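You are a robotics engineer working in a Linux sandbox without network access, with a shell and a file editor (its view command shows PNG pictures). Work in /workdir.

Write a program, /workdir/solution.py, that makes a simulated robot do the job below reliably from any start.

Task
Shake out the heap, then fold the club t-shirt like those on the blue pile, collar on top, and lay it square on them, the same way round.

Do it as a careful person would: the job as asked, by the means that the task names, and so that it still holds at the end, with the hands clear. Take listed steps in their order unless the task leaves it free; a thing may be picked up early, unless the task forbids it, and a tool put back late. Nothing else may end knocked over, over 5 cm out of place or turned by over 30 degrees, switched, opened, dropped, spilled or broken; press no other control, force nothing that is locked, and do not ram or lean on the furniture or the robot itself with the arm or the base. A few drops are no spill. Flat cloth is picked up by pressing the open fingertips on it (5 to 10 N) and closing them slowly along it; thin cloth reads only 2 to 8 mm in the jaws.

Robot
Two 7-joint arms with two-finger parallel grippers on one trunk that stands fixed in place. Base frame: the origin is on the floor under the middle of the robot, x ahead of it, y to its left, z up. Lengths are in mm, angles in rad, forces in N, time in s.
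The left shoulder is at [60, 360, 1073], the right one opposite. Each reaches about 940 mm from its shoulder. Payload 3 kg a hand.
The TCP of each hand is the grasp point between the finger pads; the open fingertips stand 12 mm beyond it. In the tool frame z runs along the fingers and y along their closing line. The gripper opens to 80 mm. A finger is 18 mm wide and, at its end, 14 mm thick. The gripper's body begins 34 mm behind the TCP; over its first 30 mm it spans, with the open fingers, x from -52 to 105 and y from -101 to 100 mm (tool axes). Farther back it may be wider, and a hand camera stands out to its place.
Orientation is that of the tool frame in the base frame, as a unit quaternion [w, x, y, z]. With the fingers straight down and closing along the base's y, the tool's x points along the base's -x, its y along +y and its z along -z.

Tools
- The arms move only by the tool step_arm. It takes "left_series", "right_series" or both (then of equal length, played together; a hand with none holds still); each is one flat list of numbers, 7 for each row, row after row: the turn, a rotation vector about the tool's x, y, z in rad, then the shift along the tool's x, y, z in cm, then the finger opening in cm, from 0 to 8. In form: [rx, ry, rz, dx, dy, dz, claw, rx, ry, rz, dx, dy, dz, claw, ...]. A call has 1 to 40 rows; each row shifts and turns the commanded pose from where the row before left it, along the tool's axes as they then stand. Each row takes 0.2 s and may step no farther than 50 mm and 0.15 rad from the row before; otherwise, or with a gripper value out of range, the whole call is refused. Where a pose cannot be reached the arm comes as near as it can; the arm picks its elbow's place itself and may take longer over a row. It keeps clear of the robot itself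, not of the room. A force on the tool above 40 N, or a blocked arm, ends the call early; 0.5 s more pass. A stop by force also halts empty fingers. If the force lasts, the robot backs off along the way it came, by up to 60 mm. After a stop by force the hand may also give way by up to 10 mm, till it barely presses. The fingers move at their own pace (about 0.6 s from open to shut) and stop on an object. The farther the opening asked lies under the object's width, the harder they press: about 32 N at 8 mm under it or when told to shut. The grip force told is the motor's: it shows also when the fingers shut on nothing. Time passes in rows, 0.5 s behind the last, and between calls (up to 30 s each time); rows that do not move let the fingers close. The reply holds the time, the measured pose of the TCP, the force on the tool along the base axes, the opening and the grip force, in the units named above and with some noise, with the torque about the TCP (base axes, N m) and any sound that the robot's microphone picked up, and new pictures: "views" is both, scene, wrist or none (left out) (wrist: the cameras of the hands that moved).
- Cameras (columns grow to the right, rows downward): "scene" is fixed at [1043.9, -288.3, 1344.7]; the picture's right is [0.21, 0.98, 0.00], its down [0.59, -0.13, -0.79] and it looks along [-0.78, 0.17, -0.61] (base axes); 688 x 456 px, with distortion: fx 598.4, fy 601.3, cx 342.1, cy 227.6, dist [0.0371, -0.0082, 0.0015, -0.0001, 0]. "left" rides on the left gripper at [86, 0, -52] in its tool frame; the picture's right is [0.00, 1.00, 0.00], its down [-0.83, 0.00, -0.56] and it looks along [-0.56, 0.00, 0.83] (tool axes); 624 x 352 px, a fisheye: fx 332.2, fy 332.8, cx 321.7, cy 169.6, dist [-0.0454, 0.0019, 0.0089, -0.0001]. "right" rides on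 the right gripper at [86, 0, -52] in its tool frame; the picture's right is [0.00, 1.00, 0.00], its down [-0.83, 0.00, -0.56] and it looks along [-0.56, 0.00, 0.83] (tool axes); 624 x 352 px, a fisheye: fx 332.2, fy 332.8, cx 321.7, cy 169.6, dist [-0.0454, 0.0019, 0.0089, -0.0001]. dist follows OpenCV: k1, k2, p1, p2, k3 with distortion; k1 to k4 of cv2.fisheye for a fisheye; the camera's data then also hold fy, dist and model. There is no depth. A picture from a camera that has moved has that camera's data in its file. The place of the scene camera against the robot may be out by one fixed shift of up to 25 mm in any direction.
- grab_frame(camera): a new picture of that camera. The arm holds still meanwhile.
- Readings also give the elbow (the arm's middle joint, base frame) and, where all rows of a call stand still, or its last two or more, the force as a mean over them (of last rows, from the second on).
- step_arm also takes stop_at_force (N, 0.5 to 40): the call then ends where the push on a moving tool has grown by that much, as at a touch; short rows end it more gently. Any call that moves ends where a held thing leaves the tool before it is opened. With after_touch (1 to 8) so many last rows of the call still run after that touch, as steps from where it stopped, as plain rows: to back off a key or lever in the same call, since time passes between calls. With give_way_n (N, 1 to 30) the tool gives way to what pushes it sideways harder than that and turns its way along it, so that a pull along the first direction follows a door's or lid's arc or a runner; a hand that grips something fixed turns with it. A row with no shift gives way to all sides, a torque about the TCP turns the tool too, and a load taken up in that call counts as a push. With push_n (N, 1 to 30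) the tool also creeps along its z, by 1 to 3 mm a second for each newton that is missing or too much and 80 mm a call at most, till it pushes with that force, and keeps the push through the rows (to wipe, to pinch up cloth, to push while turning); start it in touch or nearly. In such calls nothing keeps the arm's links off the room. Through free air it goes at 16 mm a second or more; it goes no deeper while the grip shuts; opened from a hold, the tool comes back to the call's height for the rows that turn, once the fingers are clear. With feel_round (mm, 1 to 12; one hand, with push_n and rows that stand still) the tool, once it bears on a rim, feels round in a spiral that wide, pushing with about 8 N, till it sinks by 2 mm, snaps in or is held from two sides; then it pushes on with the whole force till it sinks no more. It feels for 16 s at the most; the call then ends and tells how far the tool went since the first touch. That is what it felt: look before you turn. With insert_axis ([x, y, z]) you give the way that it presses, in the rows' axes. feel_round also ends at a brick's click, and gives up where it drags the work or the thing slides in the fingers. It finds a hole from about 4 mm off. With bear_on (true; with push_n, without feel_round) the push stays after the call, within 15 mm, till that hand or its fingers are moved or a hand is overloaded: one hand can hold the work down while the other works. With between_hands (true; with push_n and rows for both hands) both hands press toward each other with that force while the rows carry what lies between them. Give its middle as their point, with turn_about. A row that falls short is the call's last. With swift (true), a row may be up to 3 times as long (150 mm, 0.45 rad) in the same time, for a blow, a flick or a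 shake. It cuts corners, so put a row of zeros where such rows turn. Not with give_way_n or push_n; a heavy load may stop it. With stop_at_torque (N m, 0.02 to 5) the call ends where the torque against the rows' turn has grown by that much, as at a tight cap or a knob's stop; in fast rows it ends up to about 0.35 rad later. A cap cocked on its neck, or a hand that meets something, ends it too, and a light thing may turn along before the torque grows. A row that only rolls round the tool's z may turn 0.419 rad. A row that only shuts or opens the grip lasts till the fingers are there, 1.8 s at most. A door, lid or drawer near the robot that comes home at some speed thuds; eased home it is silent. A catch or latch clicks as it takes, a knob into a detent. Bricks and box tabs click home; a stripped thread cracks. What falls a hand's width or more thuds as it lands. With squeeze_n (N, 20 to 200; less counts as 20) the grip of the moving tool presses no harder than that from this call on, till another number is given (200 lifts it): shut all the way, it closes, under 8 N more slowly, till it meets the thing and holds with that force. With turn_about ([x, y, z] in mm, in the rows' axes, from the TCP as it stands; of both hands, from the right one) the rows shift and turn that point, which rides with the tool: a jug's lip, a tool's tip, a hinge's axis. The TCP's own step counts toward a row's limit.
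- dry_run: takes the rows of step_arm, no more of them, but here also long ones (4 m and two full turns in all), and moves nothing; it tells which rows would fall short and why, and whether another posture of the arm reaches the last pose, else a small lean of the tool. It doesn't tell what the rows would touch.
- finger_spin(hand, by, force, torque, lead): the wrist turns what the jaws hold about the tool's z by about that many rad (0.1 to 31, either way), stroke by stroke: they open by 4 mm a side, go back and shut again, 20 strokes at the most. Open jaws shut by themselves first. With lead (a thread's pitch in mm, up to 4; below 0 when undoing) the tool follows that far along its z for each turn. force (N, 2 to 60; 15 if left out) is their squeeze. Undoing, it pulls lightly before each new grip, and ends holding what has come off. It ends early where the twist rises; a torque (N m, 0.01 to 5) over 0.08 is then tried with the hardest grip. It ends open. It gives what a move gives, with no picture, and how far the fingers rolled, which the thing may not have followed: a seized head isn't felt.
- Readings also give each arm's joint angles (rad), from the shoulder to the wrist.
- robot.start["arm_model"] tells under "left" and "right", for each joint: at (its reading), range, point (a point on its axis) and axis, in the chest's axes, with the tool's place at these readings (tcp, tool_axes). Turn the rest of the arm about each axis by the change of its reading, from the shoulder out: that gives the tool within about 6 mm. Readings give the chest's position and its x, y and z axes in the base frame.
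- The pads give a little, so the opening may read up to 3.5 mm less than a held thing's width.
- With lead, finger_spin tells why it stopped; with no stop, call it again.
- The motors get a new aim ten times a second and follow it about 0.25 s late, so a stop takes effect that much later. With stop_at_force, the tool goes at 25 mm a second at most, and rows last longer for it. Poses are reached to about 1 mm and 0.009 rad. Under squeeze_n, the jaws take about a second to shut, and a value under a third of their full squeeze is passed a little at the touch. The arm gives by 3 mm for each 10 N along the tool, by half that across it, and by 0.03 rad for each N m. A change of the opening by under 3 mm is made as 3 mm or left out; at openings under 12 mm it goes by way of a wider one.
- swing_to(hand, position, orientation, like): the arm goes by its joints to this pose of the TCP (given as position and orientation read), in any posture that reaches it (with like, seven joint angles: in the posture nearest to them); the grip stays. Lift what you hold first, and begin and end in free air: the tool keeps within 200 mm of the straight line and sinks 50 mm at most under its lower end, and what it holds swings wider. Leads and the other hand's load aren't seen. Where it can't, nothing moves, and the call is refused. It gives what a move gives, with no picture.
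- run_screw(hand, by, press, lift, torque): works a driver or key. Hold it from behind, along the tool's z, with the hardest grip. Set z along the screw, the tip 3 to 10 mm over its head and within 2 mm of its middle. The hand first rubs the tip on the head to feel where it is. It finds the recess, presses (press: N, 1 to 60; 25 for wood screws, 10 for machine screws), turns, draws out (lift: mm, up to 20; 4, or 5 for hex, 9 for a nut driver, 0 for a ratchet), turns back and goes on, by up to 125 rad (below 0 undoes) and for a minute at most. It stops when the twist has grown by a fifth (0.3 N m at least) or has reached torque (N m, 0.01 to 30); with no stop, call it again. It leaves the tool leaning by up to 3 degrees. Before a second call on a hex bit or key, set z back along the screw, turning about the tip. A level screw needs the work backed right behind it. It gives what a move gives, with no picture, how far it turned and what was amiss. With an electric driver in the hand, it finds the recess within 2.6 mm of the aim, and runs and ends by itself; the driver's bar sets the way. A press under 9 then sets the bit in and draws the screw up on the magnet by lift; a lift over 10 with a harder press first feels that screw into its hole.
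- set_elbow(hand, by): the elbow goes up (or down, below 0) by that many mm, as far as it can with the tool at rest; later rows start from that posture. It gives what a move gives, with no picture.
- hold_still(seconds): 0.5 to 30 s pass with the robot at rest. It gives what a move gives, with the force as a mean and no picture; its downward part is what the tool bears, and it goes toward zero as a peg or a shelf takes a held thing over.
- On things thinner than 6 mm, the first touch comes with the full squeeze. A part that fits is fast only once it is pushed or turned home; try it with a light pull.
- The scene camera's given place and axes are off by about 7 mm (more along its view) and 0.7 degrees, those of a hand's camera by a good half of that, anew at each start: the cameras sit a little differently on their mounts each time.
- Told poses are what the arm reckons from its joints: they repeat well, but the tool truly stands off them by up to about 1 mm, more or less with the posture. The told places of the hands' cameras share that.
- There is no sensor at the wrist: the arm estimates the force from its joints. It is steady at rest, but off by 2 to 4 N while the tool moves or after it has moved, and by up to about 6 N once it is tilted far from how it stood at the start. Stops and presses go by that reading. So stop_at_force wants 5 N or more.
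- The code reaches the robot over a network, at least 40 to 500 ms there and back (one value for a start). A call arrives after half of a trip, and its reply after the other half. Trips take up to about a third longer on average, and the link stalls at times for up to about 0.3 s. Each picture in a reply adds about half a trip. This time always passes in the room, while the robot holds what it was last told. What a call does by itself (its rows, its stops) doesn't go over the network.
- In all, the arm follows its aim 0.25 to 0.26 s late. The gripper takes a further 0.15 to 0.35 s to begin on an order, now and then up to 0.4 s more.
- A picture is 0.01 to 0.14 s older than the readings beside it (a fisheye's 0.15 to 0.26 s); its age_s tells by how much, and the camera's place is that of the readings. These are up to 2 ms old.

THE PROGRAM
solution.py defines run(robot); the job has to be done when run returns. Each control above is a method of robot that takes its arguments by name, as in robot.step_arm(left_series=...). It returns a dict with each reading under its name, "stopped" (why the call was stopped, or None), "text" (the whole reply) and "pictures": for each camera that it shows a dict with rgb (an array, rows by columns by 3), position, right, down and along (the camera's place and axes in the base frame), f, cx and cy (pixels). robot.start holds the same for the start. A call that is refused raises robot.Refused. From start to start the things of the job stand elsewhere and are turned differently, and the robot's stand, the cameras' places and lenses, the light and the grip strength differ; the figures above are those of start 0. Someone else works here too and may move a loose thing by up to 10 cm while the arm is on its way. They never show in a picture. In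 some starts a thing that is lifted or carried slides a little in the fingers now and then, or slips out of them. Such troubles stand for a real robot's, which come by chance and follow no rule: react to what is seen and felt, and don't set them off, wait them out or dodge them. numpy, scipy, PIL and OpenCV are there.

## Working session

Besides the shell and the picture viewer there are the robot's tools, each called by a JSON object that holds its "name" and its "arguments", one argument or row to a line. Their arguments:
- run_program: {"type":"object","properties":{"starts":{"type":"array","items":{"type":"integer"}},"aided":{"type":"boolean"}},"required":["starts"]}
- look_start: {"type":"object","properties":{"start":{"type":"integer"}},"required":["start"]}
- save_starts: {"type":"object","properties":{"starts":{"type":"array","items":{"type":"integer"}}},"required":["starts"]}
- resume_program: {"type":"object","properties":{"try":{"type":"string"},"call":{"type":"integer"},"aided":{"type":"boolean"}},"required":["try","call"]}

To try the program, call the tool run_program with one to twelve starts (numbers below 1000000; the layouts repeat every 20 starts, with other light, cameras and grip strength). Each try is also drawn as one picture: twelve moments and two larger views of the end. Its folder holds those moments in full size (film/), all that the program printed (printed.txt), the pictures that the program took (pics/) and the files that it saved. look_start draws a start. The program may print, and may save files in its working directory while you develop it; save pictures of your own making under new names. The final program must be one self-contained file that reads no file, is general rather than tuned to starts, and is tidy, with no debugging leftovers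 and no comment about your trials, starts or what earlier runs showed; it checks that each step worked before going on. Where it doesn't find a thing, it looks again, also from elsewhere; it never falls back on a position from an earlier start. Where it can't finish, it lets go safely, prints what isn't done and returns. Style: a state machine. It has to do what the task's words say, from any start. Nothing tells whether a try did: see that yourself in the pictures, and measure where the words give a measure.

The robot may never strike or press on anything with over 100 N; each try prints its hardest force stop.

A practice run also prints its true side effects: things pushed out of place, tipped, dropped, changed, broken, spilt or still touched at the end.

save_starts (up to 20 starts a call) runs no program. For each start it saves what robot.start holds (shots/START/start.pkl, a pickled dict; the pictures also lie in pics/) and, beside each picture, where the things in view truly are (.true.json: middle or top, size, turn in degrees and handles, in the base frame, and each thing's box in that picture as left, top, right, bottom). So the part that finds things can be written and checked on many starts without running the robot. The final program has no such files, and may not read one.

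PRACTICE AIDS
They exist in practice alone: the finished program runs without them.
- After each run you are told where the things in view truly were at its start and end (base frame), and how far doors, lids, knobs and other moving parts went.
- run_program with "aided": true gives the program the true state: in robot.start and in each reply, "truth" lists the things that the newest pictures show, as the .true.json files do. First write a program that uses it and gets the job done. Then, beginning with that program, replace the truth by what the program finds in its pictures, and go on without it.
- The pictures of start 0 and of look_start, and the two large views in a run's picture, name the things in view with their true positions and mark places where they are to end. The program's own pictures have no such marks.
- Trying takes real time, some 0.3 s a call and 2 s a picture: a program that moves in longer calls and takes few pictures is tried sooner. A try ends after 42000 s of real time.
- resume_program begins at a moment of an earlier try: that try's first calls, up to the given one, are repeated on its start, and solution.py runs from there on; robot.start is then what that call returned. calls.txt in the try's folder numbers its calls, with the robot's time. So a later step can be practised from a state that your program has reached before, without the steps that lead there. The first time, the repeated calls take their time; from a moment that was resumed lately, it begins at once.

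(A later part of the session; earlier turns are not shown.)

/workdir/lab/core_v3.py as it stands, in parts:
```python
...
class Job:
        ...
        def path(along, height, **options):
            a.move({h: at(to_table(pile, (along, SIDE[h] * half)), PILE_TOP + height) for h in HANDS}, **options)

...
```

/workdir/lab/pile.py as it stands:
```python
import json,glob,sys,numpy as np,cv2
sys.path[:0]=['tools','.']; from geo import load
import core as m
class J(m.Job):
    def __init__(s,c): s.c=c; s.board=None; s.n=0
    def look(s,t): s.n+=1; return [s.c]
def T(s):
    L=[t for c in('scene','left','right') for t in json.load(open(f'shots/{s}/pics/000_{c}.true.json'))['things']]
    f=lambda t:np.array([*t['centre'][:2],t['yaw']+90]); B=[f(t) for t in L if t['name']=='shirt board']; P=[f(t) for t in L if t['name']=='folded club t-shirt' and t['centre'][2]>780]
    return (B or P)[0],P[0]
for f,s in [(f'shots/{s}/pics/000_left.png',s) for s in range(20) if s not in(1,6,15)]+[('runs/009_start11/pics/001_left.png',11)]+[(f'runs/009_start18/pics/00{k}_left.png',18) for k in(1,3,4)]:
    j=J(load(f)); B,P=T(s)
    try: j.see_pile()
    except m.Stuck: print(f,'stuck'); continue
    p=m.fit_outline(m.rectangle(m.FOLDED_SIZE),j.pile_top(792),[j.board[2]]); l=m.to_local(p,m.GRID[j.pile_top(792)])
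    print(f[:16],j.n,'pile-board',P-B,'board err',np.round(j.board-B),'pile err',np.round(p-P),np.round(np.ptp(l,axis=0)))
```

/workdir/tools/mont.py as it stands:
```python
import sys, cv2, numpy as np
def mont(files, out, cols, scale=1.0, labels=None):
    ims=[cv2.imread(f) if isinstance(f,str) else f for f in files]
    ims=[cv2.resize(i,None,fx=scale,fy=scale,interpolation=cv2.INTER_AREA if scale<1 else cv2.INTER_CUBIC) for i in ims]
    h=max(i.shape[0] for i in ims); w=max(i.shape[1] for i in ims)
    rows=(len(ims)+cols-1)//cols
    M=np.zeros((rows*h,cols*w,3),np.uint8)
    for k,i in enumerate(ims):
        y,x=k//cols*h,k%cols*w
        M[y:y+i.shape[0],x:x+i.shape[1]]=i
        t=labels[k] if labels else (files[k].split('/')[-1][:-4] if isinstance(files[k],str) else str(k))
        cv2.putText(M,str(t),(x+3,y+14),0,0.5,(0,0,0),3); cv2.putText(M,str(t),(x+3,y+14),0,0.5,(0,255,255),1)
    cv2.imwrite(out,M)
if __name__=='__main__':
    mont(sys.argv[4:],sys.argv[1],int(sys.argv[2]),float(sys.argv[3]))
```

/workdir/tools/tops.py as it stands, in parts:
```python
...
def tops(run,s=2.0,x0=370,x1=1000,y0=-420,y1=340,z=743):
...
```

```bash
cd /workdir; sed -n 860,1180p core.py; cat tools/tail.py tools/exp.py tools/build.sh
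```

```text
        a.grip(HANDS, 32.)
        for rise in (6, 90):
            goals = {h: p + at(stroke * way, rise) for h, p in goals.items()}
            a.move(goals, tools=postures(goals, a.yaw, tilt), step=12 if rise < 10 else 49)
            stroke = 5

    def swing_pair(self, middle, course, span, step=49.):
        """Carries both hands to either side of middle, the left one towards course, turning
        them with the cloth as far as the wrists allow. They rise mostly after they have turned."""
        a = self.arms
        line, yaws = a.span(), dict(a.yaw)
        start, swing = a.pos('right') + line / 2, wrap(course - heading(line))
        for share in np.linspace(0, 1, 2 + int(abs(swing) / 30))[1:]:
            half = at(towards(heading(line) + share * swing), 0) * (norm(line) + share * (span - norm(line))) / 2
            goals = {h: start + V(share, share, share ** 2) * (middle - start) + SIDE[h] * half for h in HANDS}
            limits = {h: easy_yaw(h, goals[h]) + V(-130, 145) for h in HANDS}
            a.move(goals, {h: np.clip(yaws[h] + share * swing, *limits[h]) for h in HANDS}, step=step)

    def hang(self, x, y, depth, longest):
        """Lifts the shirt across the robot's front, draws it taut, to longest at most, and shakes it."""
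        a = self.arms
        span = max(norm(a.span()) - 15, 215)
        self.swing_pair(V(x, y, TABLE + depth + 55), 90, span)
        self.carry(HANDS)
        a.tuck('right', 0.5)
        a.move({h: a.pos(h) + (0, SIDE[h] * max(longest - span, 20) / 2, 0) for h in HANDS}, step=15)
        self.carry(HANDS, stop_at_force=5)
        a.move({h: a.pos(h) - (0, SIDE[h] * 8, 0) for h in HANDS})
        self.shake(HANDS)

    def lay_away(self, depth, lagging=None):
        """Lowers the hanging shirt in front of the table and draws it up over the edge, away from
        the robot, which smooths it. The lagging hand stops a little short of the other."""
        a = self.arms
        y, lag = {h: a.pos(h)[1] for h in HANDS}, {h: 45 * (h == lagging) for h in HANDS}
        reach = {h: SHOULDER[h][0] + np.sqrt(LAY_REACH ** 2 - (y[h] - SHOULDER[h][1]) ** 2) for h in HANDS}
        end = min(TABLE_NEAR + 20 + depth, *(reach[h] + lag[h] for h in HANDS))
        for height in (depth + 40, depth - 100):
            a.move({h: (350, y[h], TABLE + height) for h in HANDS})
        a.move({h: (end - lag[h] - 65, y[h], TABLE + 75) for h in HANDS}, step=42)
        self.put_down({h: V(end - lag[h], y[h], TABLE + 24) for h in HANDS}, V(1, 0))

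    def lay_back(self, depth):
        """Trails the hanging shirt onto the table from far out, towards the robot."""
        a = self.arms
        for x, height in ((895, depth + 5), (535, 75)):
            a.move({h: (x, a.pos(h)[1], TABLE + height) for h in HANDS}, step=40)
        self.put_down({h: V(470, a.pos(h)[1], TABLE + 24) for h in HANDS}, V(-1, 0))

    def fold_over(self, ends, height):
        """Carries the held edge over in an arch and puts it down at {hand: place}."""
        a = self.arms
        ways = {h: ends[h] - a.pos(h)[:2] for h in HANDS}
        for left, rise in ((0.86, 0.15), (0.56, 0.39), (0.44, 0.39), (0.14, 0.15)):
            a.move({h: at(ends[h] - left * ways[h], TABLE + 22 + rise * norm(ways[h])) for h in HANDS}, step=32)
        self.put_down({h: at(ends[h], TABLE + height) for h in HANDS}, unit(sum(ways.values())), 0)

    # ---- states

    def find_pile(self):
        self.see_pile()
        self.home = self.board.copy()
        return self.clear_table

    def clear_table(self):
        if self.slide_pile(off_pose(BOARD_ASIDE, (45, 28, 15)), self.home[1])[1] > 2:
            raise Stuck('the pile could not be slid aside')
        return self.spread if self.shirt else self.shake_out

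    def shake_out(self):
        """The right hand takes the heap by its top, shakes it and trails it out."""
        a, points = self.arms, self.see_shirt().points
        middle = points[np.argmin(norm(points - points.mean(0)))]
        height = 13 if self.shirt.share > 0.3 else (92, 50, 13)[min(self.misses, 2)]
        a.gap['right'] = 50.
        a.move({'left': (400, 370, 1120), 'right': at(middle, TABLE + height + 75)})
        a.shift(['right'], (0, 0, -75), step=30)
        a.grip(['right'], 0.)
        a.shift(['right'], (0, 0, 40))
        a.play()
        if not a.holds('right'):
            self.misses += 1
            return self.shake_out
        a.shift(['right'], (0, 0, 100))
        a.to('right', (630, 60, TABLE + 500))
        self.carry(['right'])
        self.shake(['right'])
        a.to('right', (610, 160, TABLE + 400), step=35)
        a.to('right', (610, -230, TABLE + 75), step=42)
        a.to('right', (610, -310, TABLE + 35), step=35)
        self.let_go(['right'])
        self.holder, self.tip = 'left', self.see_shirt().sharpest_corner(range(60, 121, 15))
        return self.hang_from_tip

    def begin_again(self):
        """Chooses a corner to hang the shirt from."""
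        self.tip = self.shirt.sharpest_corner(range(110, 251, 20))
        self.holder = min(HANDS, key=lambda h: stretch(h, self.tip[0]))
        return self.hang_from_tip

    def hang_from_tip(self):
        """One hand hangs the shirt from a corner, shakes it and trails it out to its own side."""
        a, hand = self.arms, self.holder
        if stretch(hand, self.tip[0]) > PINCH_REACH:
            return self.shake_out

        def go(x, aside, height, **options):
            a.to(hand, (x, aside * SIDE[hand] + LAY_Y, TABLE + height), **options)

        self.rest(OTHER[hand])
        self.pinch_along({hand: self.tip[0]}, self.tip[1])
        a.shift([hand], (0, 0, 100))
        go(630, 0, 630, yaw=-60 if hand == 'left' else 10)
        self.carry([hand])
        a.tuck(hand, 0.35)
        self.shake([hand])
        go(520, -160, 560, step=40)
        go(745, 215, 150, yaw=-75 if hand == 'left' else -15, step=42)
        go(800, 310, 90, step=35)
        self.carry([hand])
        return self.stretch_ends

    def stretch_ends(self):
        """The free hand takes the corner that hung lowest. If the two are the shirt's far ends,
        it is stretched between them and laid down; else it is hung from the new corner."""
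        a, holder, free = self.arms, self.holder, OTHER[self.holder]
        shirt = self.see_shirt({free: (630, 70 * SIDE[free] + LAY_Y)})
        end = shirt.inside(shirt.outermost(V(-0.45, SIDE[free])))
        self.hangs += 1
        long = norm(end[0] - a.pos(holder)[:2]) > 475 - 30 * self.hangs
        if not long or a.thickness(holder) > ONE_CORNER + self.hangs - 1 or stretch(free, end[0]) > PINCH_REACH:
            a.shift([holder], (0, -SIDE[holder] * 25, -55))
            self.let_go([holder])
            self.holder, self.tip = free, end
            return self.hang_from_tip
        self.pinch_along({free: end[0]}, end[1])
        self.hang(480, LAY_Y, 335, 590)
        self.lay_away(335)
        self.hangs, self.taken = 0, []
        return self.spread

    def spread(self):
        """Shakes and lays out the shirt by its best pair of corners, until it lies open and face up.
        The first time it is drawn over the table's edge, if it can be."""
        shirt = self.see_shirt()
        self.shirt_pose = pose = shirt.locate()
        if shirt.lies_open(pose):
            return self.fold_first_side

        def cost(hold):
            return hold.cost + 10 * self.taken[-4:].count(hold.part) + 40 * (not self.taken and not hold.away)

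        hold = min(shirt.holds(pose), key=cost, default=None)
        if not hold or hold.cost > 190 or shirt.share < (0.58 if len(self.taken) > 6 else 0.38):
            return self.begin_again
        self.taken.append(hold.part)
        self.pinch_pair(hold.places)
        if hold.away:
            self.hang(480, -55, hold.depth, 500)
            self.lay_away(hold.depth, hold.hem_hand if hold.part == 'sleeve' else None)
        else:
            self.hang(680, LAY_Y, hold.depth, 500)
            self.lay_back(hold.depth)
        return self.spread

    def fold_first_side(self):
        """Lifts the shirt on the line of a side fold, so that the side falls onto its back, and
        lays it face down."""
        a = self.arms
        self.pinch_pair(self.shirt.first_fold(self.shirt_pose))
        self.swing_pair(V(740, STRIP_Y, TABLE + 420), 90, norm(a.span()) + 4)
        self.lay_back(350)
        return self.fold_other_side

    def fold_other_side(self):
        """Checks the first fold, then folds the far side over by its hem corner and its sleeve.
        Both are put down short by what a pinch gathers."""
        shirt = self.see_shirt()
        self.shirt_pose = pose = fit_outline(outline(FOLDED_HALF, OPEN_HALF), shirt.mask, range(80, 101, 5))
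        edge, crooked = shirt.side_line(pose, 1)
        parts = (np.linspace((25, -HEM[1]), (235, -HEM[1]), 8), np.linspace((0, 25 - HEM[1]), (0, 70), 8),
                 COLLAR, np.array([SEAM, (395, 215)]) * (1, -1))
        errors = [crooked, *(edge - (HEM_FOLD, FOLD)), *(shirt.misfit(pose, part) for part in parts)]
        sleeve = np.linspace(shirt.part(pose, 'sleeve', -1)[0], to_table(pose, (388, -195)), 12)
        places = {'right': shirt.part(pose, 'hem', -1)[0],
                  'left': next((p for p in sleeve if stretch('left', p) < 810), sleeve[-1])}
        if not within(errors, (14, 22, 20, 20, 22, 22, 26)) or shirt.face_up or not can_take(places):
            return self.spread
        ends = {}
        for h, short in (('right', 44), ('left', 52)):
            u, v = to_local(pose, places[h])
            fold = np.interp(u, (0, CREST), edge - 2 * V(HEM_FOLD, FOLD))
            ends[h] = to_table(pose, (u, 2 * fold - v - short))
        self.pinch_along(places, towards(pose[2]))
        self.fold_over(ends, 32)
        return self.bring_pile

    def bring_pile(self):
        """Checks the folded strip, then slides the board to where both hands reach over the pile."""
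        shirt, strip = self.see_shirt(z=TABLE + 7), outline(FOLDED_HALF, FOLDED_HALF)
        self.shirt_pose = pose = fit_outline(strip, shirt.mask, self.shirt_pose[2] + V(-8, 0, 8))
        beyond = edge_distance(paint(to_table(pose, strip)))(shirt.points).max()
        short = shirt.distance(to_table(pose, along_edges(strip))).max()
        if not within((beyond, short), (20, 28)):
            return self.spread
        self.see_pile()
        least_y = shirt.points[:, 1].max() + 72
        self.slide_pile(off_placing(least_y), least_y + FOLDED_SIZE[1] / 2)
        return self.lay_on_pile

    def lay_on_pile(self):
        """Lifts the strip by its shoulders and lays it on the pile: the lower half from the far
        edge to the near one, the upper half back over it."""
        a, pose, pile, shirt = self.arms, self.shirt_pose, self.board, self.shirt
        across = {h: shirt.side(pose, -SIDE[h], 415) + SIDE[h] * 21 for h in HANDS}
        along = min(shirt.end(pose, 1, v) for v in across.values()) - 15
        self.pinch({h: to_table(pose, (along, across[h])) for h in HANDS}, dict.fromkeys(HANDS, pose[2] - 90))
        span, length = norm(a.span()) + 2, along - shirt.end(pose, -1, 0) - 8

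        def over(u, height):
            return {h: at(to_table(pile, (u, SIDE[h] * span / 2)), PILE_TOP + height) for h in HANDS}

        a.shift(HANDS, at(-60 * towards(pose[2]), 120), step=35)
        self.swing_pair(at(to_table(pose, (300, 0)), TABLE + length + 70), heading(a.span()), span, step=40)
        self.carry(HANDS)
        self.swing_pair(at(to_table(pile, (42, 0)), PILE_TOP + length + 35), pile[2] + 90, span, step=35)
        self.placed = True
        self.carry(HANDS)
        a.move(over(42, length + 6), step=15)
        a.move(over(-165, length - 182), step=25)
        self.carry(HANDS)
        a.move(over(-5, 100), step=25)
        a.move(over(84, 36), step=25)
        self.carry(HANDS)
        a.grip(HANDS, 44.)
        self.carry([])
        a.shift(HANDS, (0, 0, 100), step=25)
        self.carry([])
        return self.check_result

    def check_result(self):
        """Checks that the shirt lies on the pile with its emblem in place and nothing sticking out."""
        view = PlanView(self.see_pile(), PILE_TOP + 8)
        stack = Shirt(largest(view.blue), view)
        if not stack.face_up:
            return self.take_back
        sticks_out = np.abs(to_local(self.board, stack.points)).max(0) - V(*FOLDED_SIZE) / 2
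        off = to_local(self.board, stack.emblem) - (EMBLEM[0] - NECK[0] + FOLDED_SIZE[0] / 2, 0)
        if not within((*np.maximum(sticks_out, 0), *off), (25, 25, 30, 30)):
            return self.take_back
        return self.return_pile

    def take_back(self):
        """Moves the shirt from the pile to the table, to be folded anew."""
        a, self.placed = self.arms, False
        self.rest('right')
        self.pinch({'left': to_table(self.board, (85, 0))}, {'left': 0}, PILE_TOP + 2)
        a.to('left', at(self.board, PILE_TOP + 500))
        a.to('left', (630, -200, TABLE + 560))
        a.to('left', (630, 40, TABLE + 90), step=40)
        self.carry(['left'])
        self.let_go(['left'])
        return self.clear_table

    def return_pile(self):
        if not within(self.slide_pile(off_pose(self.home, (22, 22, 12)), self.home[1] - 60), (1.6, 1.6, 2)):
            print('Not done: the pile is not back in its place')
        return None

    def lay_down(self):
        """Lays down what is still held, well on the table, and lets go."""
        a = self.arms
        held = [h for h in HANDS if a.holds(h)]
        if len(held) == 1:
            self.let_go([OTHER[held[0]]])
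            self.rest(OTHER[held[0]])
            a.wait(held)
        if held:
            x, y, z = np.mean([a.pos(h) for h in held], 0)
            if self.placed:
                a.shift(held, (0, 0, max(PILE_TOP + 480 - z, 0)))
                z, self.placed = max(z, PILE_TOP + 480), False
            if z > TABLE + 120:
                a.shift(held, (700 - x, LAY_Y - y, 0), step=35)
                a.shift(held, (-170, 0, TABLE + 60 - z), step=35)
            else:
                a.shift(held, (max(490 - x, 0), 0, 0), step=20)
            a.play()
        self.let_go(HANDS)
        a.play()

    def recover(self):
        """Begins again from how the shirt lies."""
        self.lay_down()
        return self.check_result if self.placed else self.clear_table

    def give_up(self):
        self.lay_down()
        return self.return_pile if self.home is not None else None

    def run(self, state=None):
        state, stuck = state or self.find_pile, False
        while state:
            try:
                if self.arms.reply['t'] > TIME_LIMIT and not stuck and state != self.return_pile:
                    raise Stuck('the shirt could not be folded in time')
                state = state()
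            except Lost as trouble:
                print('Trying again:', trouble)
                state = self.recover
            except Stuck as trouble:
                print('Not done:', trouble)
                state, stuck = None if stuck else self.give_up, True


def run(robot):
    Job(robot).run()


# ================================================================ practice only
import sys as _sys, time as _time
_T0 = _time.time(); _LIMIT = int(__import__('os').environ.get('LIM', 300))
_play = Arms.play
def _noisy_play(self, views=None, **options):
    want = {h: self.pose[h][0] for h in HANDS if self.rows[h]}; n = max(map(len, self.rows.values())); t = self.reply['t']
    real = type(self.robot).__name__ == 'Robot'
    ok = _play(self, views or ('both' if real and _noisy_play.t0 else None), **options); L = self.reply
    f = _sys._getframe(1); name = f.f_code.co_name if f.f_code.co_name != 'carry' else f.f_back.f_code.co_name
    _noisy_play.calls += (n + 39) // 40
    if n: print(f" #{_noisy_play.calls} {name[:9]} n{n} {L['t']:.0f}+{L['t'] - t - n * .2:.1f}", *[f"{h[0]}{np.round(L[h + '_position']).astype(int).tolist()}e{norm(V(*L[h + '_position']) - want[h]):.0f} g{L[h + '_finger_gap']:.1f} q{L[h + '_joint angles'][2]:.1f},{L[h + '_joint angles'][4]:.1f},{L[h + '_joint angles'][5]:.1f}".replace(', ', ',') for h in want], (L['stopped'] or '')[8:70],
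                *[l[:170] for l in L['text'].split('\n') if 'out of reach' in l or 'meet' in l])
    if L['t'] > _LIMIT + _noisy_play.t0: raise SystemError('practice limit')
    return ok
_noisy_play.calls = 0; _noisy_play.t0 = 0
Arms.play = _noisy_play
def _r(e): return str([np.round(x).astype(int).tolist() if isinstance(x, (float, np.floating, np.ndarray)) else {k[0]: np.round(v).astype(int).tolist() for k, v in x.items()} if isinstance(x, dict) else x for x in e]).replace(' ', '').replace("'", '')
def _trace(cls, name):
    f = getattr(cls, name)
    def g(self, *a, **k):
        if name in ('fold_first_side',): _noisy_play.t0 = int(__import__('os').environ.get('LIM', 150))
        r = f(self, *a, **k); L = self.arms.reply if cls is Job else None
        if name == 'locate': print('  fit', np.round(r), 'up' if self.face_up else 'down', 'share', round(self.share, 2))
        elif name == 'holds': r = sorted(r, key=lambda h: h.cost); print('  holds', *[_r(h[:4]) for h in r[:4]], r and _r([r[0].places]))
        elif name == 'see_pile': print('  board', np.round(self.board), [(t['centre'][:2], round(t['yaw'] + 90)) for t in L.get('truth') or [] if t['name'] == 'shirt board'])
        elif name == 'see_shirt':
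            for t in L.get('truth') or []:
                if t['name'] == 'club t-shirt' and 'own_corners' in t: print('  own', str(np.array(t['own_corners'] + [t['neck']], int).tolist()).replace(' ', ''), t.get('lies_open'))
        else: print('==', name, '->', r and r.__name__, f"t{L['t']:.0f} r{_time.time() - _T0:.0f}")
        return r
    g.__name__ = name; setattr(cls, name, g)
_trace(Shirt, 'locate'); _trace(Shirt, 'holds')
_within = within
def within(errors, limits):
    r = _within(errors, limits); name = _sys._getframe(1).f_code.co_name; print('  check', name, r, np.round(errors).astype(int).tolist(), limits)
    return r if name in ('lies_open', 'return_pile') else _within(errors, (9 if name == 'check_result' else 1.5) * V(*limits))
_swing = Arms.swing
def _noisy_swing(self, hand, p, R, joints):
    _swing(self, hand, p, R, joints); _noisy_play.calls += 1; print('  swing', hand, np.round(self.reply[hand + '_joint angles'], 2))
Arms.swing = _noisy_swing
for _n in 'see_pile see_shirt clear_table shake_out begin_again hang_from_tip stretch_ends spread fold_first_side fold_other_side bring_pile lay_on_pile check_result take_back return_pile'.split(): _trace(Job, _n)


def _tell(j, name=''):
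    for t in j.arms.reply.get('truth') or []:
        if t['name'] == 'club t-shirt':
            f = lambda p: '%d,%d,%d' % (*np.round(to_local(V(653, 299, -8), V(*p[:2]))), p[2] - PILE_TOP)
            print('   T', name, 'hand', f(j.arms.reply['left_position']), 'hem', *map(f, t['own_corners'][:2]), 'slv', *map(f, t['own_corners'][2:]), 'nape', f(t['neck']), 'mid', f(t['centre']),
                  'box', *map(f, t.get('corners', [])), 'top', t.get('top_z', 0) - PILE_TOP, t['lies_open'])


def closeups(j):
    a, b = j.arms, j.board
    j.rest('right'); a.gap['left'] = 80.
    for cam, yaw, pitch in ((at(b, PILE_TOP + 330), -90, -34), (at(b[:2] + (-10, -300), PILE_TOP + 130), 90, 32), (at(b[:2] + (-230, 0), PILE_TOP + 200), 0, 12)):
        R = tool(yaw, pitch); a.to('left', cam - R @ CAMERA + (0, 0, 60), yaw, R); a.to('left', cam - R @ CAMERA, yaw, R); a.wait(['left'], 1); a.play(views='wrist')
    _tell(j, 'end')


def run(robot):
    j = Job(robot); a = j.arms; _noisy_play.t0 = 999
    j.home, j.board = V(649, 134, -25), V(649, 298, -8)
    view = PlanView([robot.start['pictures'][h] for h in HANDS], TABLE + 7, j.board)
    j.shirt = Shirt(largest(view.blue), view)
    j.shirt_pose = fit_outline(outline(FOLDED_HALF, FOLDED_HALF), j.shirt.mask, V(82, 90, 98)); print(j.shirt_pose)
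    play = a.play
    def told(**k):
        if not any(a.rows.values()): return True
        r = play(**k); _tell(j); return r
    a.play = told
    j.lay_on_pile()
    a.play = play
    j.see_pile(); j.board = V(649, 298, -8); _tell(j, 'laid'); j.rest('right')
    for u, v, gap in ((-45, 0, 80), (-100, 55, 60), (-100, -55, 60)):
        p = to_table(j.board, (u, v)); a.gap['left'] = gap
        a.to('left', at(p, PILE_TOP + 90), -8); a.to('left', at(p, PILE_TOP + 24), step=22); a.wait(['left'], 1); a.to('left', at(p, PILE_TOP + 90)); a.play(); _tell(j, 'pat')
    closeups(j)
#!/bin/bash
cd /workdir; cat core.py tools/tail.py $@ > dev.py
```

```bash
cd /workdir; cat tools/tops.py tools/pile.py tools/show.py tools/ed.py; tail -n 45 runs/017_start9/printed.txt | cut -c1-260
```

```text
import sys,glob,os; sys.path.insert(0,'/workdir/tools')
from geo import *; from mont import mont
def tops(run,s=2.0,x0=370,x1=1000,y0=-420,y1=340,z=743):
    out=[]; d=run+'/pics' if os.path.isdir(run+'/pics') else run
    for n in sorted({os.path.basename(f)[:3] for f in glob.glob(d+'/???_*.png')}):
        C=[load(f) for f in (f'{d}/{n}_left.png',f'{d}/{n}_right.png') if os.path.exists(f)]
        C=[c for c in C if abs(c['position'][2]-1280)<12 and abs(c['along'][2]+.92)<.02 and c['position'][1]<100]
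        if not C: continue
        X,Y=np.meshgrid(np.arange(x1,x0,-s),np.arange(y1,y0,-s),indexing='ij'); acc=0; W=1e-9
        for c in C:
            uv=project(c,np.stack([X,Y,np.full_like(X,z)],-1)); u,v=uv[...,0],uv[...,1]; a=np.abs(u-c['cx'])
            w=((u>1)&(u<622)&(v>1)&(v<350))*np.where((v>228)&(a>80)&(a<160+.9*(v-228)),1e-4,1)*np.exp(-a/25)*1e6
            acc=acc+ortho(c,z,x0,x1,y0,y1,s)*w[...,None]; W=W+w
        out.append((n,grid((acc/W[...,None]).astype(np.uint8),x1,y1,s)))
    return out
if __name__=='__main__':
    A=[a for a in sys.argv[1:] if '=' not in a]; K=dict(a.split('=') for a in sys.argv[1:] if '=' in a)
    T=[(r[-7:]+' '+t[0],t[1]) for r in A for t in tops(r,float(K.get('s',2.5))) if int(K.get('a',0))<=int(t[0])<=int(K.get('b',999))]
    mont([t[1] for t in T],'/workdir/view/a.png',int(K.get('c',5)),1,[t[0] for t in T])
# pile.py RUN N:x,y,heading ... : close top view of the pile at z=808 with the pile's outline
import sys; sys.path[:0]=['/workdir/tools','/workdir']
from geo import *; from mont import mont; import core as m
ims=[];names=[]
for a in sys.argv[1:]:
    run,n,p=a.split(':'); pose=np.array(eval(p),float); c=load(f'/workdir/runs/{run}/pics/{n}_left.png')
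    s=.8; U,W=np.meshgrid(np.arange(190,-190,-s),np.arange(170,-170,-s),indexing='ij'); P=m.to_table(pose,np.dstack([U,W]))
    uv=project(c,np.dstack([P,np.full_like(U,805)])).astype(np.float32); im=cv2.remap(np.ascontiguousarray(c["rgb"][...,::-1]),uv[...,0],uv[...,1],cv2.INTER_CUBIC); im=np.uint8(255*(im/255)**.7)
    cv2.rectangle(im,(int((170-107.5)/s),int((190-122)/s)),(int((170+107.5)/s),int((190+122)/s)),(0,0,255),1); ims.append(im); names.append(a)
mont(ims,'/workdir/view/a.png',4,1,names)
# show.py RUN n_cam ... : closeups plus chosen pictures
import glob,cv2,numpy as np,sys,subprocess; sys.path.insert(0,'/workdir/tools')
from mont import mont
r=sys.argv[1]; subprocess.run(['python3','/workdir/tools/last.py',r]); a=cv2.imread('/workdir/view/a.png')
F=[glob.glob(f'/workdir/runs/{r}*/pics/{n}*.png')[0] for n in sys.argv[2:]]
if F:
    mont([cv2.resize(cv2.imread(f)[::-1,::-1],(468,264)) for f in F],'/workdir/view/b.png',4,1,[f[-13:] for f in F])
    b=cv2.imread('/workdir/view/b.png'); cv2.imwrite('/workdir/view/a.png',np.concatenate([a,np.pad(b,((0,0),(0,a.shape[1]-b.shape[1]),(0,0)))]))
def edit(path,*pairs):
    s=open(path).read()
    for a,b in zip(pairs[::2],pairs[1::2]):
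        assert s.count(a)==1,(s.count(a),a[:80])
        s=s.replace(a,b)
    open(path,'w').write(s)
def swap(path,name,new,indent='    '):
    """replace the def called name"""
    import re
    s=open(path).read(); m=re.search(rf'^{indent}def {name}\(.*?(?=^{indent}def |^{indent}# ----|^\S|\Z)' if indent else rf'^def {name}\(.*?\n(?=\n\n\S|\Z)',s,re.S|re.M); assert m,name
    tail=len(m.group(0))-len(m.group(0).rstrip('\n'))
    open(path,'w').write(s[:m.start()]+(new.strip('\n')+'\n'*tail if new else '')+s[m.end():])
 #86 hang_from n17 393+0.9 r[631,-109,1368]e2 g6.8 q-0.3,0.1,1.7 
 #87 shake n9 397+2.0 r[631,-110,1368]e2 g6.8 q-0.4,0.1,1.7 
 #88 hang_from n25 403+1.6 r[798,-423,831]e3 g6.5 q-0.4,0.4,1.0 
== hang_from_tip -> stretch_ends t403 r6569
 #89 look n12 407+1.1 l[545,-41,1214]e5 g79.6 q0.6,-0.1,1.8 
  swing left [0.42 0.36 0.31 1.21 0.02 1.73 0.72]
  own [[814,-426,829],[685,-230,790],[479,-48,745],[629,-120,744],[511,-67,757]] 0.3
 #91 pinch n14 417+5.9 l[503,-63,774]e1 g5.8 q0.3,-0.3,0.6 r[798,-423,830]e3 g6.5 q-0.4,0.4,1.0 
 #92 hang n11 420+0.9 l[481,117,1129]e1 g5.8 q0.4,0.1,1.2 r[480,-337,1130]e1 g6.5 q-0.5,-0.3,1.2 
 #93 hang n5 423+2.0 l[481,161,1129]e24 g3.7 q0.3,0.1,1.2 r[480,-382,1130]e23 g6.8 q-0.6,-0.3,1.3 in row 4 (right hand): the force on the tool changed by as muc
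 #94 shake n10 426+0.3 l[453,153,1119]e30 g3.7 q0.3,0.1,1.2 r[454,-374,1120]e28 g6.5 q-0.5,-0.3,1.2 in row 3 (right hand): the arm was blocked; the commanded pose
Trying again: a hand was stopped
 #95 lay_down n19 430+1.0 l[529,154,799]e1 g3.7 q0.2,-0.3,0.4 r[530,-375,801]e2 g6.5 q-0.4,0.4,0.4 
 #96 lay_down n3 432+1.4 l[529,154,889]e1 g39.8 q0.3,-0.1,0.6 r[531,-374,891]e1 g39.4 q-0.6,0.1,0.6 
== clear_table -> spread t432 r7165
 #97 look n12 436+1.0 l[540,30,1212]e1 g79.6 q0.4,0.0,1.7 r[539,-229,1212]e1 g79.6 q-0.6,0.0,1.6 
  swing right [ 0.01 -0.08  0.23  1.77  0.06  1.64  0.23]
  own [[537,-393,746],[505,-207,742],[500,154,761],[663,-98,741],[542,111,772]] 0.33
  fit [658. 133. 266.] down share 0.29
  holds [201,shoulder,False,left] [246,shoulder,True,left] [293,sleeve,True,left] [328,sleeve,False,left] [{l:[510,132],r:[509,-289]}]
== spread -> begin_again t439 r7177
== begin_again -> hang_from_tip t439 r7177
 #99 pinch n26 447+2.8 l[400,450,1121]e1 g79.6 q-0.1,-0.1,1.2 r[532,-371,774]e2 g5.4 q0.1,-0.1,0.3 
 #100 hang_from n16 451+1.0 r[632,-110,1369]e2 g5.1 q0.3,-0.1,1.7 
Traceback (most recent call last):
  File "solution.py", line 1163, in run
    Job(robot).run()
    ~~~~~~~~~~~~~~^^
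  File "solution.py", line 1153, in run
    state = state()
  File "solution.py", line 1187, in g
    r = f(self, *a, **k); L = self.arms.reply if cls is Job else None
  File "solution.py", line 966, in hang_from_tip
    self.carry([hand])
    ~~~~~~~~~~^^^^^^^^
  File "solution.py", line 786, in carry
    ran = self.arms.play(**options)
  File "solution.py", line 1178, in _noisy_play
    if L['t'] > _LIMIT + _noisy_play.t0: raise SystemError('practice limit')
                                         ^^^^^^^^^^^^^^^^^^^^^^^^^^^^^^^^^^^
SystemError: practice limit
```

```bash
cd /workdir; ls runs/017_start7/pics | grep png | tr '\n' ' '; echo; ls runs/017_start9/pics | grep png | tr '\n' ' '; echo; ls runs/020_start9/pics | grep png | tr '\n' ' '; echo; grep -n "own\|check\|==\|fit" runs/017_start7/printed.txt | cut -c1-220 | tail -30
```

```text
000_left.png 000_right.png 000_scene.png 001_left.png 001_right.png 005_left.png 005_right.png 010_left.png 010_right.png 011_left.png 011_right.png 019_left.png 019_right.png 028_right.png 037_left.png 037_right.png 046_left.png 046_right.png 054_left.png 054_right.png 063_left.png 063_right.png 069_left.png 069_right.png 073_left.png 073_right.png 076_left.png 076_right.png 081_left.png 081_right.png 088_left.png 088_right.png 092_left.png 092_right.png 095_left.png 095_right.png 
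000_left.png 000_right.png 000_scene.png 001_left.png 001_right.png 005_left.png 005_right.png 010_left.png 010_right.png 011_left.png 011_right.png 019_left.png 019_right.png 028_right.png 037_left.png 037_right.png 047_left.png 047_right.png 055_left.png 055_right.png 065_left.png 065_right.png 074_left.png 074_right.png 079_left.png 079_right.png 084_left.png 084_right.png 086_left.png 086_right.png 091_left.png 091_right.png 098_left.png 098_right.png 105_left.png 105_right.png 108_left.png 108_right.png 109_left.png 109_right.png 117_right.png 123_left.png 132_left.png 132_right.png 
093_left.png 093_right.png 094_left.png 094_right.png 094_scene.png 095_left.png 095_right.png 095_scene.png 096_left.png 096_right.png 096_scene.png 097_left.png 097_right.png 097_scene.png 098_left.png 098_right.png 098_scene.png 099_left.png 099_right.png 099_scene.png 100_left.png 100_right.png 100_scene.png 101_left.png 101_right.png 103_left.png 103_right.png 103_scene.png 104_left.png 104_scene.png 105_left.png 105_scene.png 106_left.png 106_right.png 107_left.png 108_left.png 
42: #29 put_down n23 131+0.9 l[835,138,764]e2 g3.0 q0.2,-0.5,0.5 r[789,-249,765]e2 g3.5 q-0.1,-0.0,0.3 
43:== spread -> spread t131 r1892
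45:  own [[614,-235,742],[863,-199,767],[858,141,762],[407,-12,692],[596,163,742]] 0.83
46:  fit [ 728. -298.  106.] up share 0.8
47:  check lies_open False [10, 59, 5, 3, 7, 16] (22, 24, 20, 22, 45, 40)
53: #35 put_down n24 162+0.9 l[470,82,764]e1 g3.0 q0.5,-0.1,0.7 r[471,-303,765]e2 g3.2 q0.1,-0.0,0.7 
54:== spread -> spread t162 r2333
56:  own [[744,-317,742],[428,-325,752],[563,28,751],[841,37,747],[581,143,742]] 0.85
57:  fit [ 594. -331.   90.] down share 0.81
63: #41 put_down n24 194+1.0 l[471,93,764]e2 g3.5 q0.6,-0.3,0.8 r[470,-314,765]e1 g3.0 q-0.0,0.1,0.7 
64:== spread -> spread t194 r3007
68:  own [[462,-325,747],[761,-325,750],[844,32,741],[553,44,752],[594,150,742]] 0.87
69:  fit [ 608. -323.   90.] up share 0.83
70:  check lies_open True [16, 3, 17, 16, 10, 0] (22, 24, 20, 22, 45, 40)
71:== spread -> fold_first_side t202 r3132
73: #46 put_down n30 219+0.8 l[472,44,765]e2 g2.7 q0.5,-0.1,0.8 r[471,-361,763]e2 g3.0 q0.1,-0.0,0.7 
74:== fold_first_side -> fold_other_side t219 r3693
76:  own [[720,-397,742],[503,-371,746],[570,9,748],[812,-42,745],[590,87,742]] 0.81
77:  check fold_other_side False [2, 29, 24, 9, 6, 4, 2] (14, 22, 20, 20, 22, 22, 26)
79: #49 put_down n11 234+0.8 l[602,0,772]e3 g3.0 q0.4,-0.4,0.7 r[583,-372,771]e2 g3.2 q-0.1,0.1,0.4 
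80:== fold_other_side -> bring_pile t234 r3987
83:  own [[565,-375,758],[525,-375,746],[572,6,746],[653,-18,762],[590,85,742]] 0.52
84:  check bring_pile True [4, 24] (20, 28)
92:== bring_pile -> lay_on_pile t259 r4169
97: #61 put_down n13 280+0.9 l[717,377,838]e5 g1.9 q0.1,0.0,0.2 r[696,200,835]e2 g3.0 q-0.3,0.2,0.3 
98:== lay_on_pile -> check_result t280 r4592
102:  check check_result False [29, 10, 31, 2] (25, 25, 30, 30)
103:== check_result -> return_pile t288 r4683
110:  check return_pile True [0, 0, 0] (1.6, 1.6, 2)
111:== return_pile -> None t309 r4792
```

```bash
cd /workdir; python3 - <<'E'
import sys; sys.path.insert(0,'tools')
from tops import *
T=[]
for r,ns in (('runs/017_start7',('063','069','073')),('runs/017_start9',('074','079','084'))):
    T+=[(r[-7:]+' '+t[0],t[1]) for t in tops(r,1.4,x0=390,x1=920,y0=-440,y1=230) if t[0] in ns]
mont([t[1] for t in T],'/workdir/view/a.png',3,1,[t[0] for t in T])
E
grep -n "own\|check\|==\|fit" runs/017_start9/printed.txt | cut -c1-220 | sed -n 14,44p
```

```text
46:  fit [ 699. -292.  105.] up share 0.82
47:  check lies_open False [9, 56, 12, 8, 3, 15] (22, 24, 20, 22, 45, 40)
53: #35 put_down n24 157+1.6 l[469,83,766]e2 g3.4 q0.5,-0.2,0.7 r[469,-304,764]e1 g3.7 q0.0,0.0,0.7 
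54:== spread -> spread t157 r2313
57:  own [[736,-327,742],[464,-324,771],[567,16,753],[839,44,745],[569,134,742]] 0.81
58:  fit [ 607. -330.   90.] down share 0.78
64: #42 put_down n22 187+0.9 l[471,105,765]e2 g3.7 q0.4,-0.1,0.7 r[470,-326,764]e1 g3.7 q0.0,0.0,0.7 
65:== spread -> spread t187 r2940
68:  own [[735,-317,742],[468,-327,757],[554,41,751],[823,58,746],[548,141,742]] 0.81
69:  fit [ 576. -330.   95.] down share 0.76
75: #49 put_down n24 214+0.9 l[472,100,764]e2 g3.4 q0.6,-0.3,0.8 r[470,-318,764]e0 g3.4 q0.1,0.0,0.7 
76:== spread -> spread t214 r3770
79:  own [[468,-328,746],[765,-314,744],[835,60,741],[573,49,749],[569,155,742]] 0.84
80:  fit [ 585. -322.   92.] up share 0.8
81:  check lies_open True [11, 4, 4, 4, 20, 2] (22, 24, 20, 22, 45, 40)
82:== spread -> fold_first_side t221 r3857
84: #53 put_down n30 234+1.0 l[471,49,764]e2 g3.4 q0.5,-0.1,0.8 r[470,-367,764]e0 g3.4 q-0.1,0.1,0.7 
85:== fold_first_side -> fold_other_side t234 r4182
88:  own [[688,-405,742],[509,-380,747],[582,11,748],[813,-38,744],[568,83,742]] 0.77
89:  check fold_other_side True [3, 1, 6, 10, 2, 3, 1] (14, 22, 20, 20, 22, 22, 26)
91: #57 put_down n11 251+0.8 l[591,-20,772]e2 g3.4 q0.4,-0.4,0.7 r[595,-383,771]e1 g3.1 q0.0,-0.0,0.4 
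92:== fold_other_side -> bring_pile t251 r4402
94:  own [[575,-391,761],[528,-383,747],[585,9,747],[624,6,759],[569,80,742]] 0.52
95:  check bring_pile True [4, 13] (20, 28)
103:== bring_pile -> lay_on_pile t276 r4534
108: #68 put_down n13 298+1.0 l[740,376,836]e2 g2.7 q0.1,0.0,0.2 r[717,200,835]e1 g2.0 q-0.5,0.3,0.3 
109:== lay_on_pile -> check_result t298 r4857
113:== check_result -> take_back t307 r4935
116:== take_back -> clear_table t325 r5340
123:== clear_table -> spread t348 r5592
126:  own [[621,72,746],[616,213,742],[503,162,776],[520,211,741],[594,261,765]] 0.21
```

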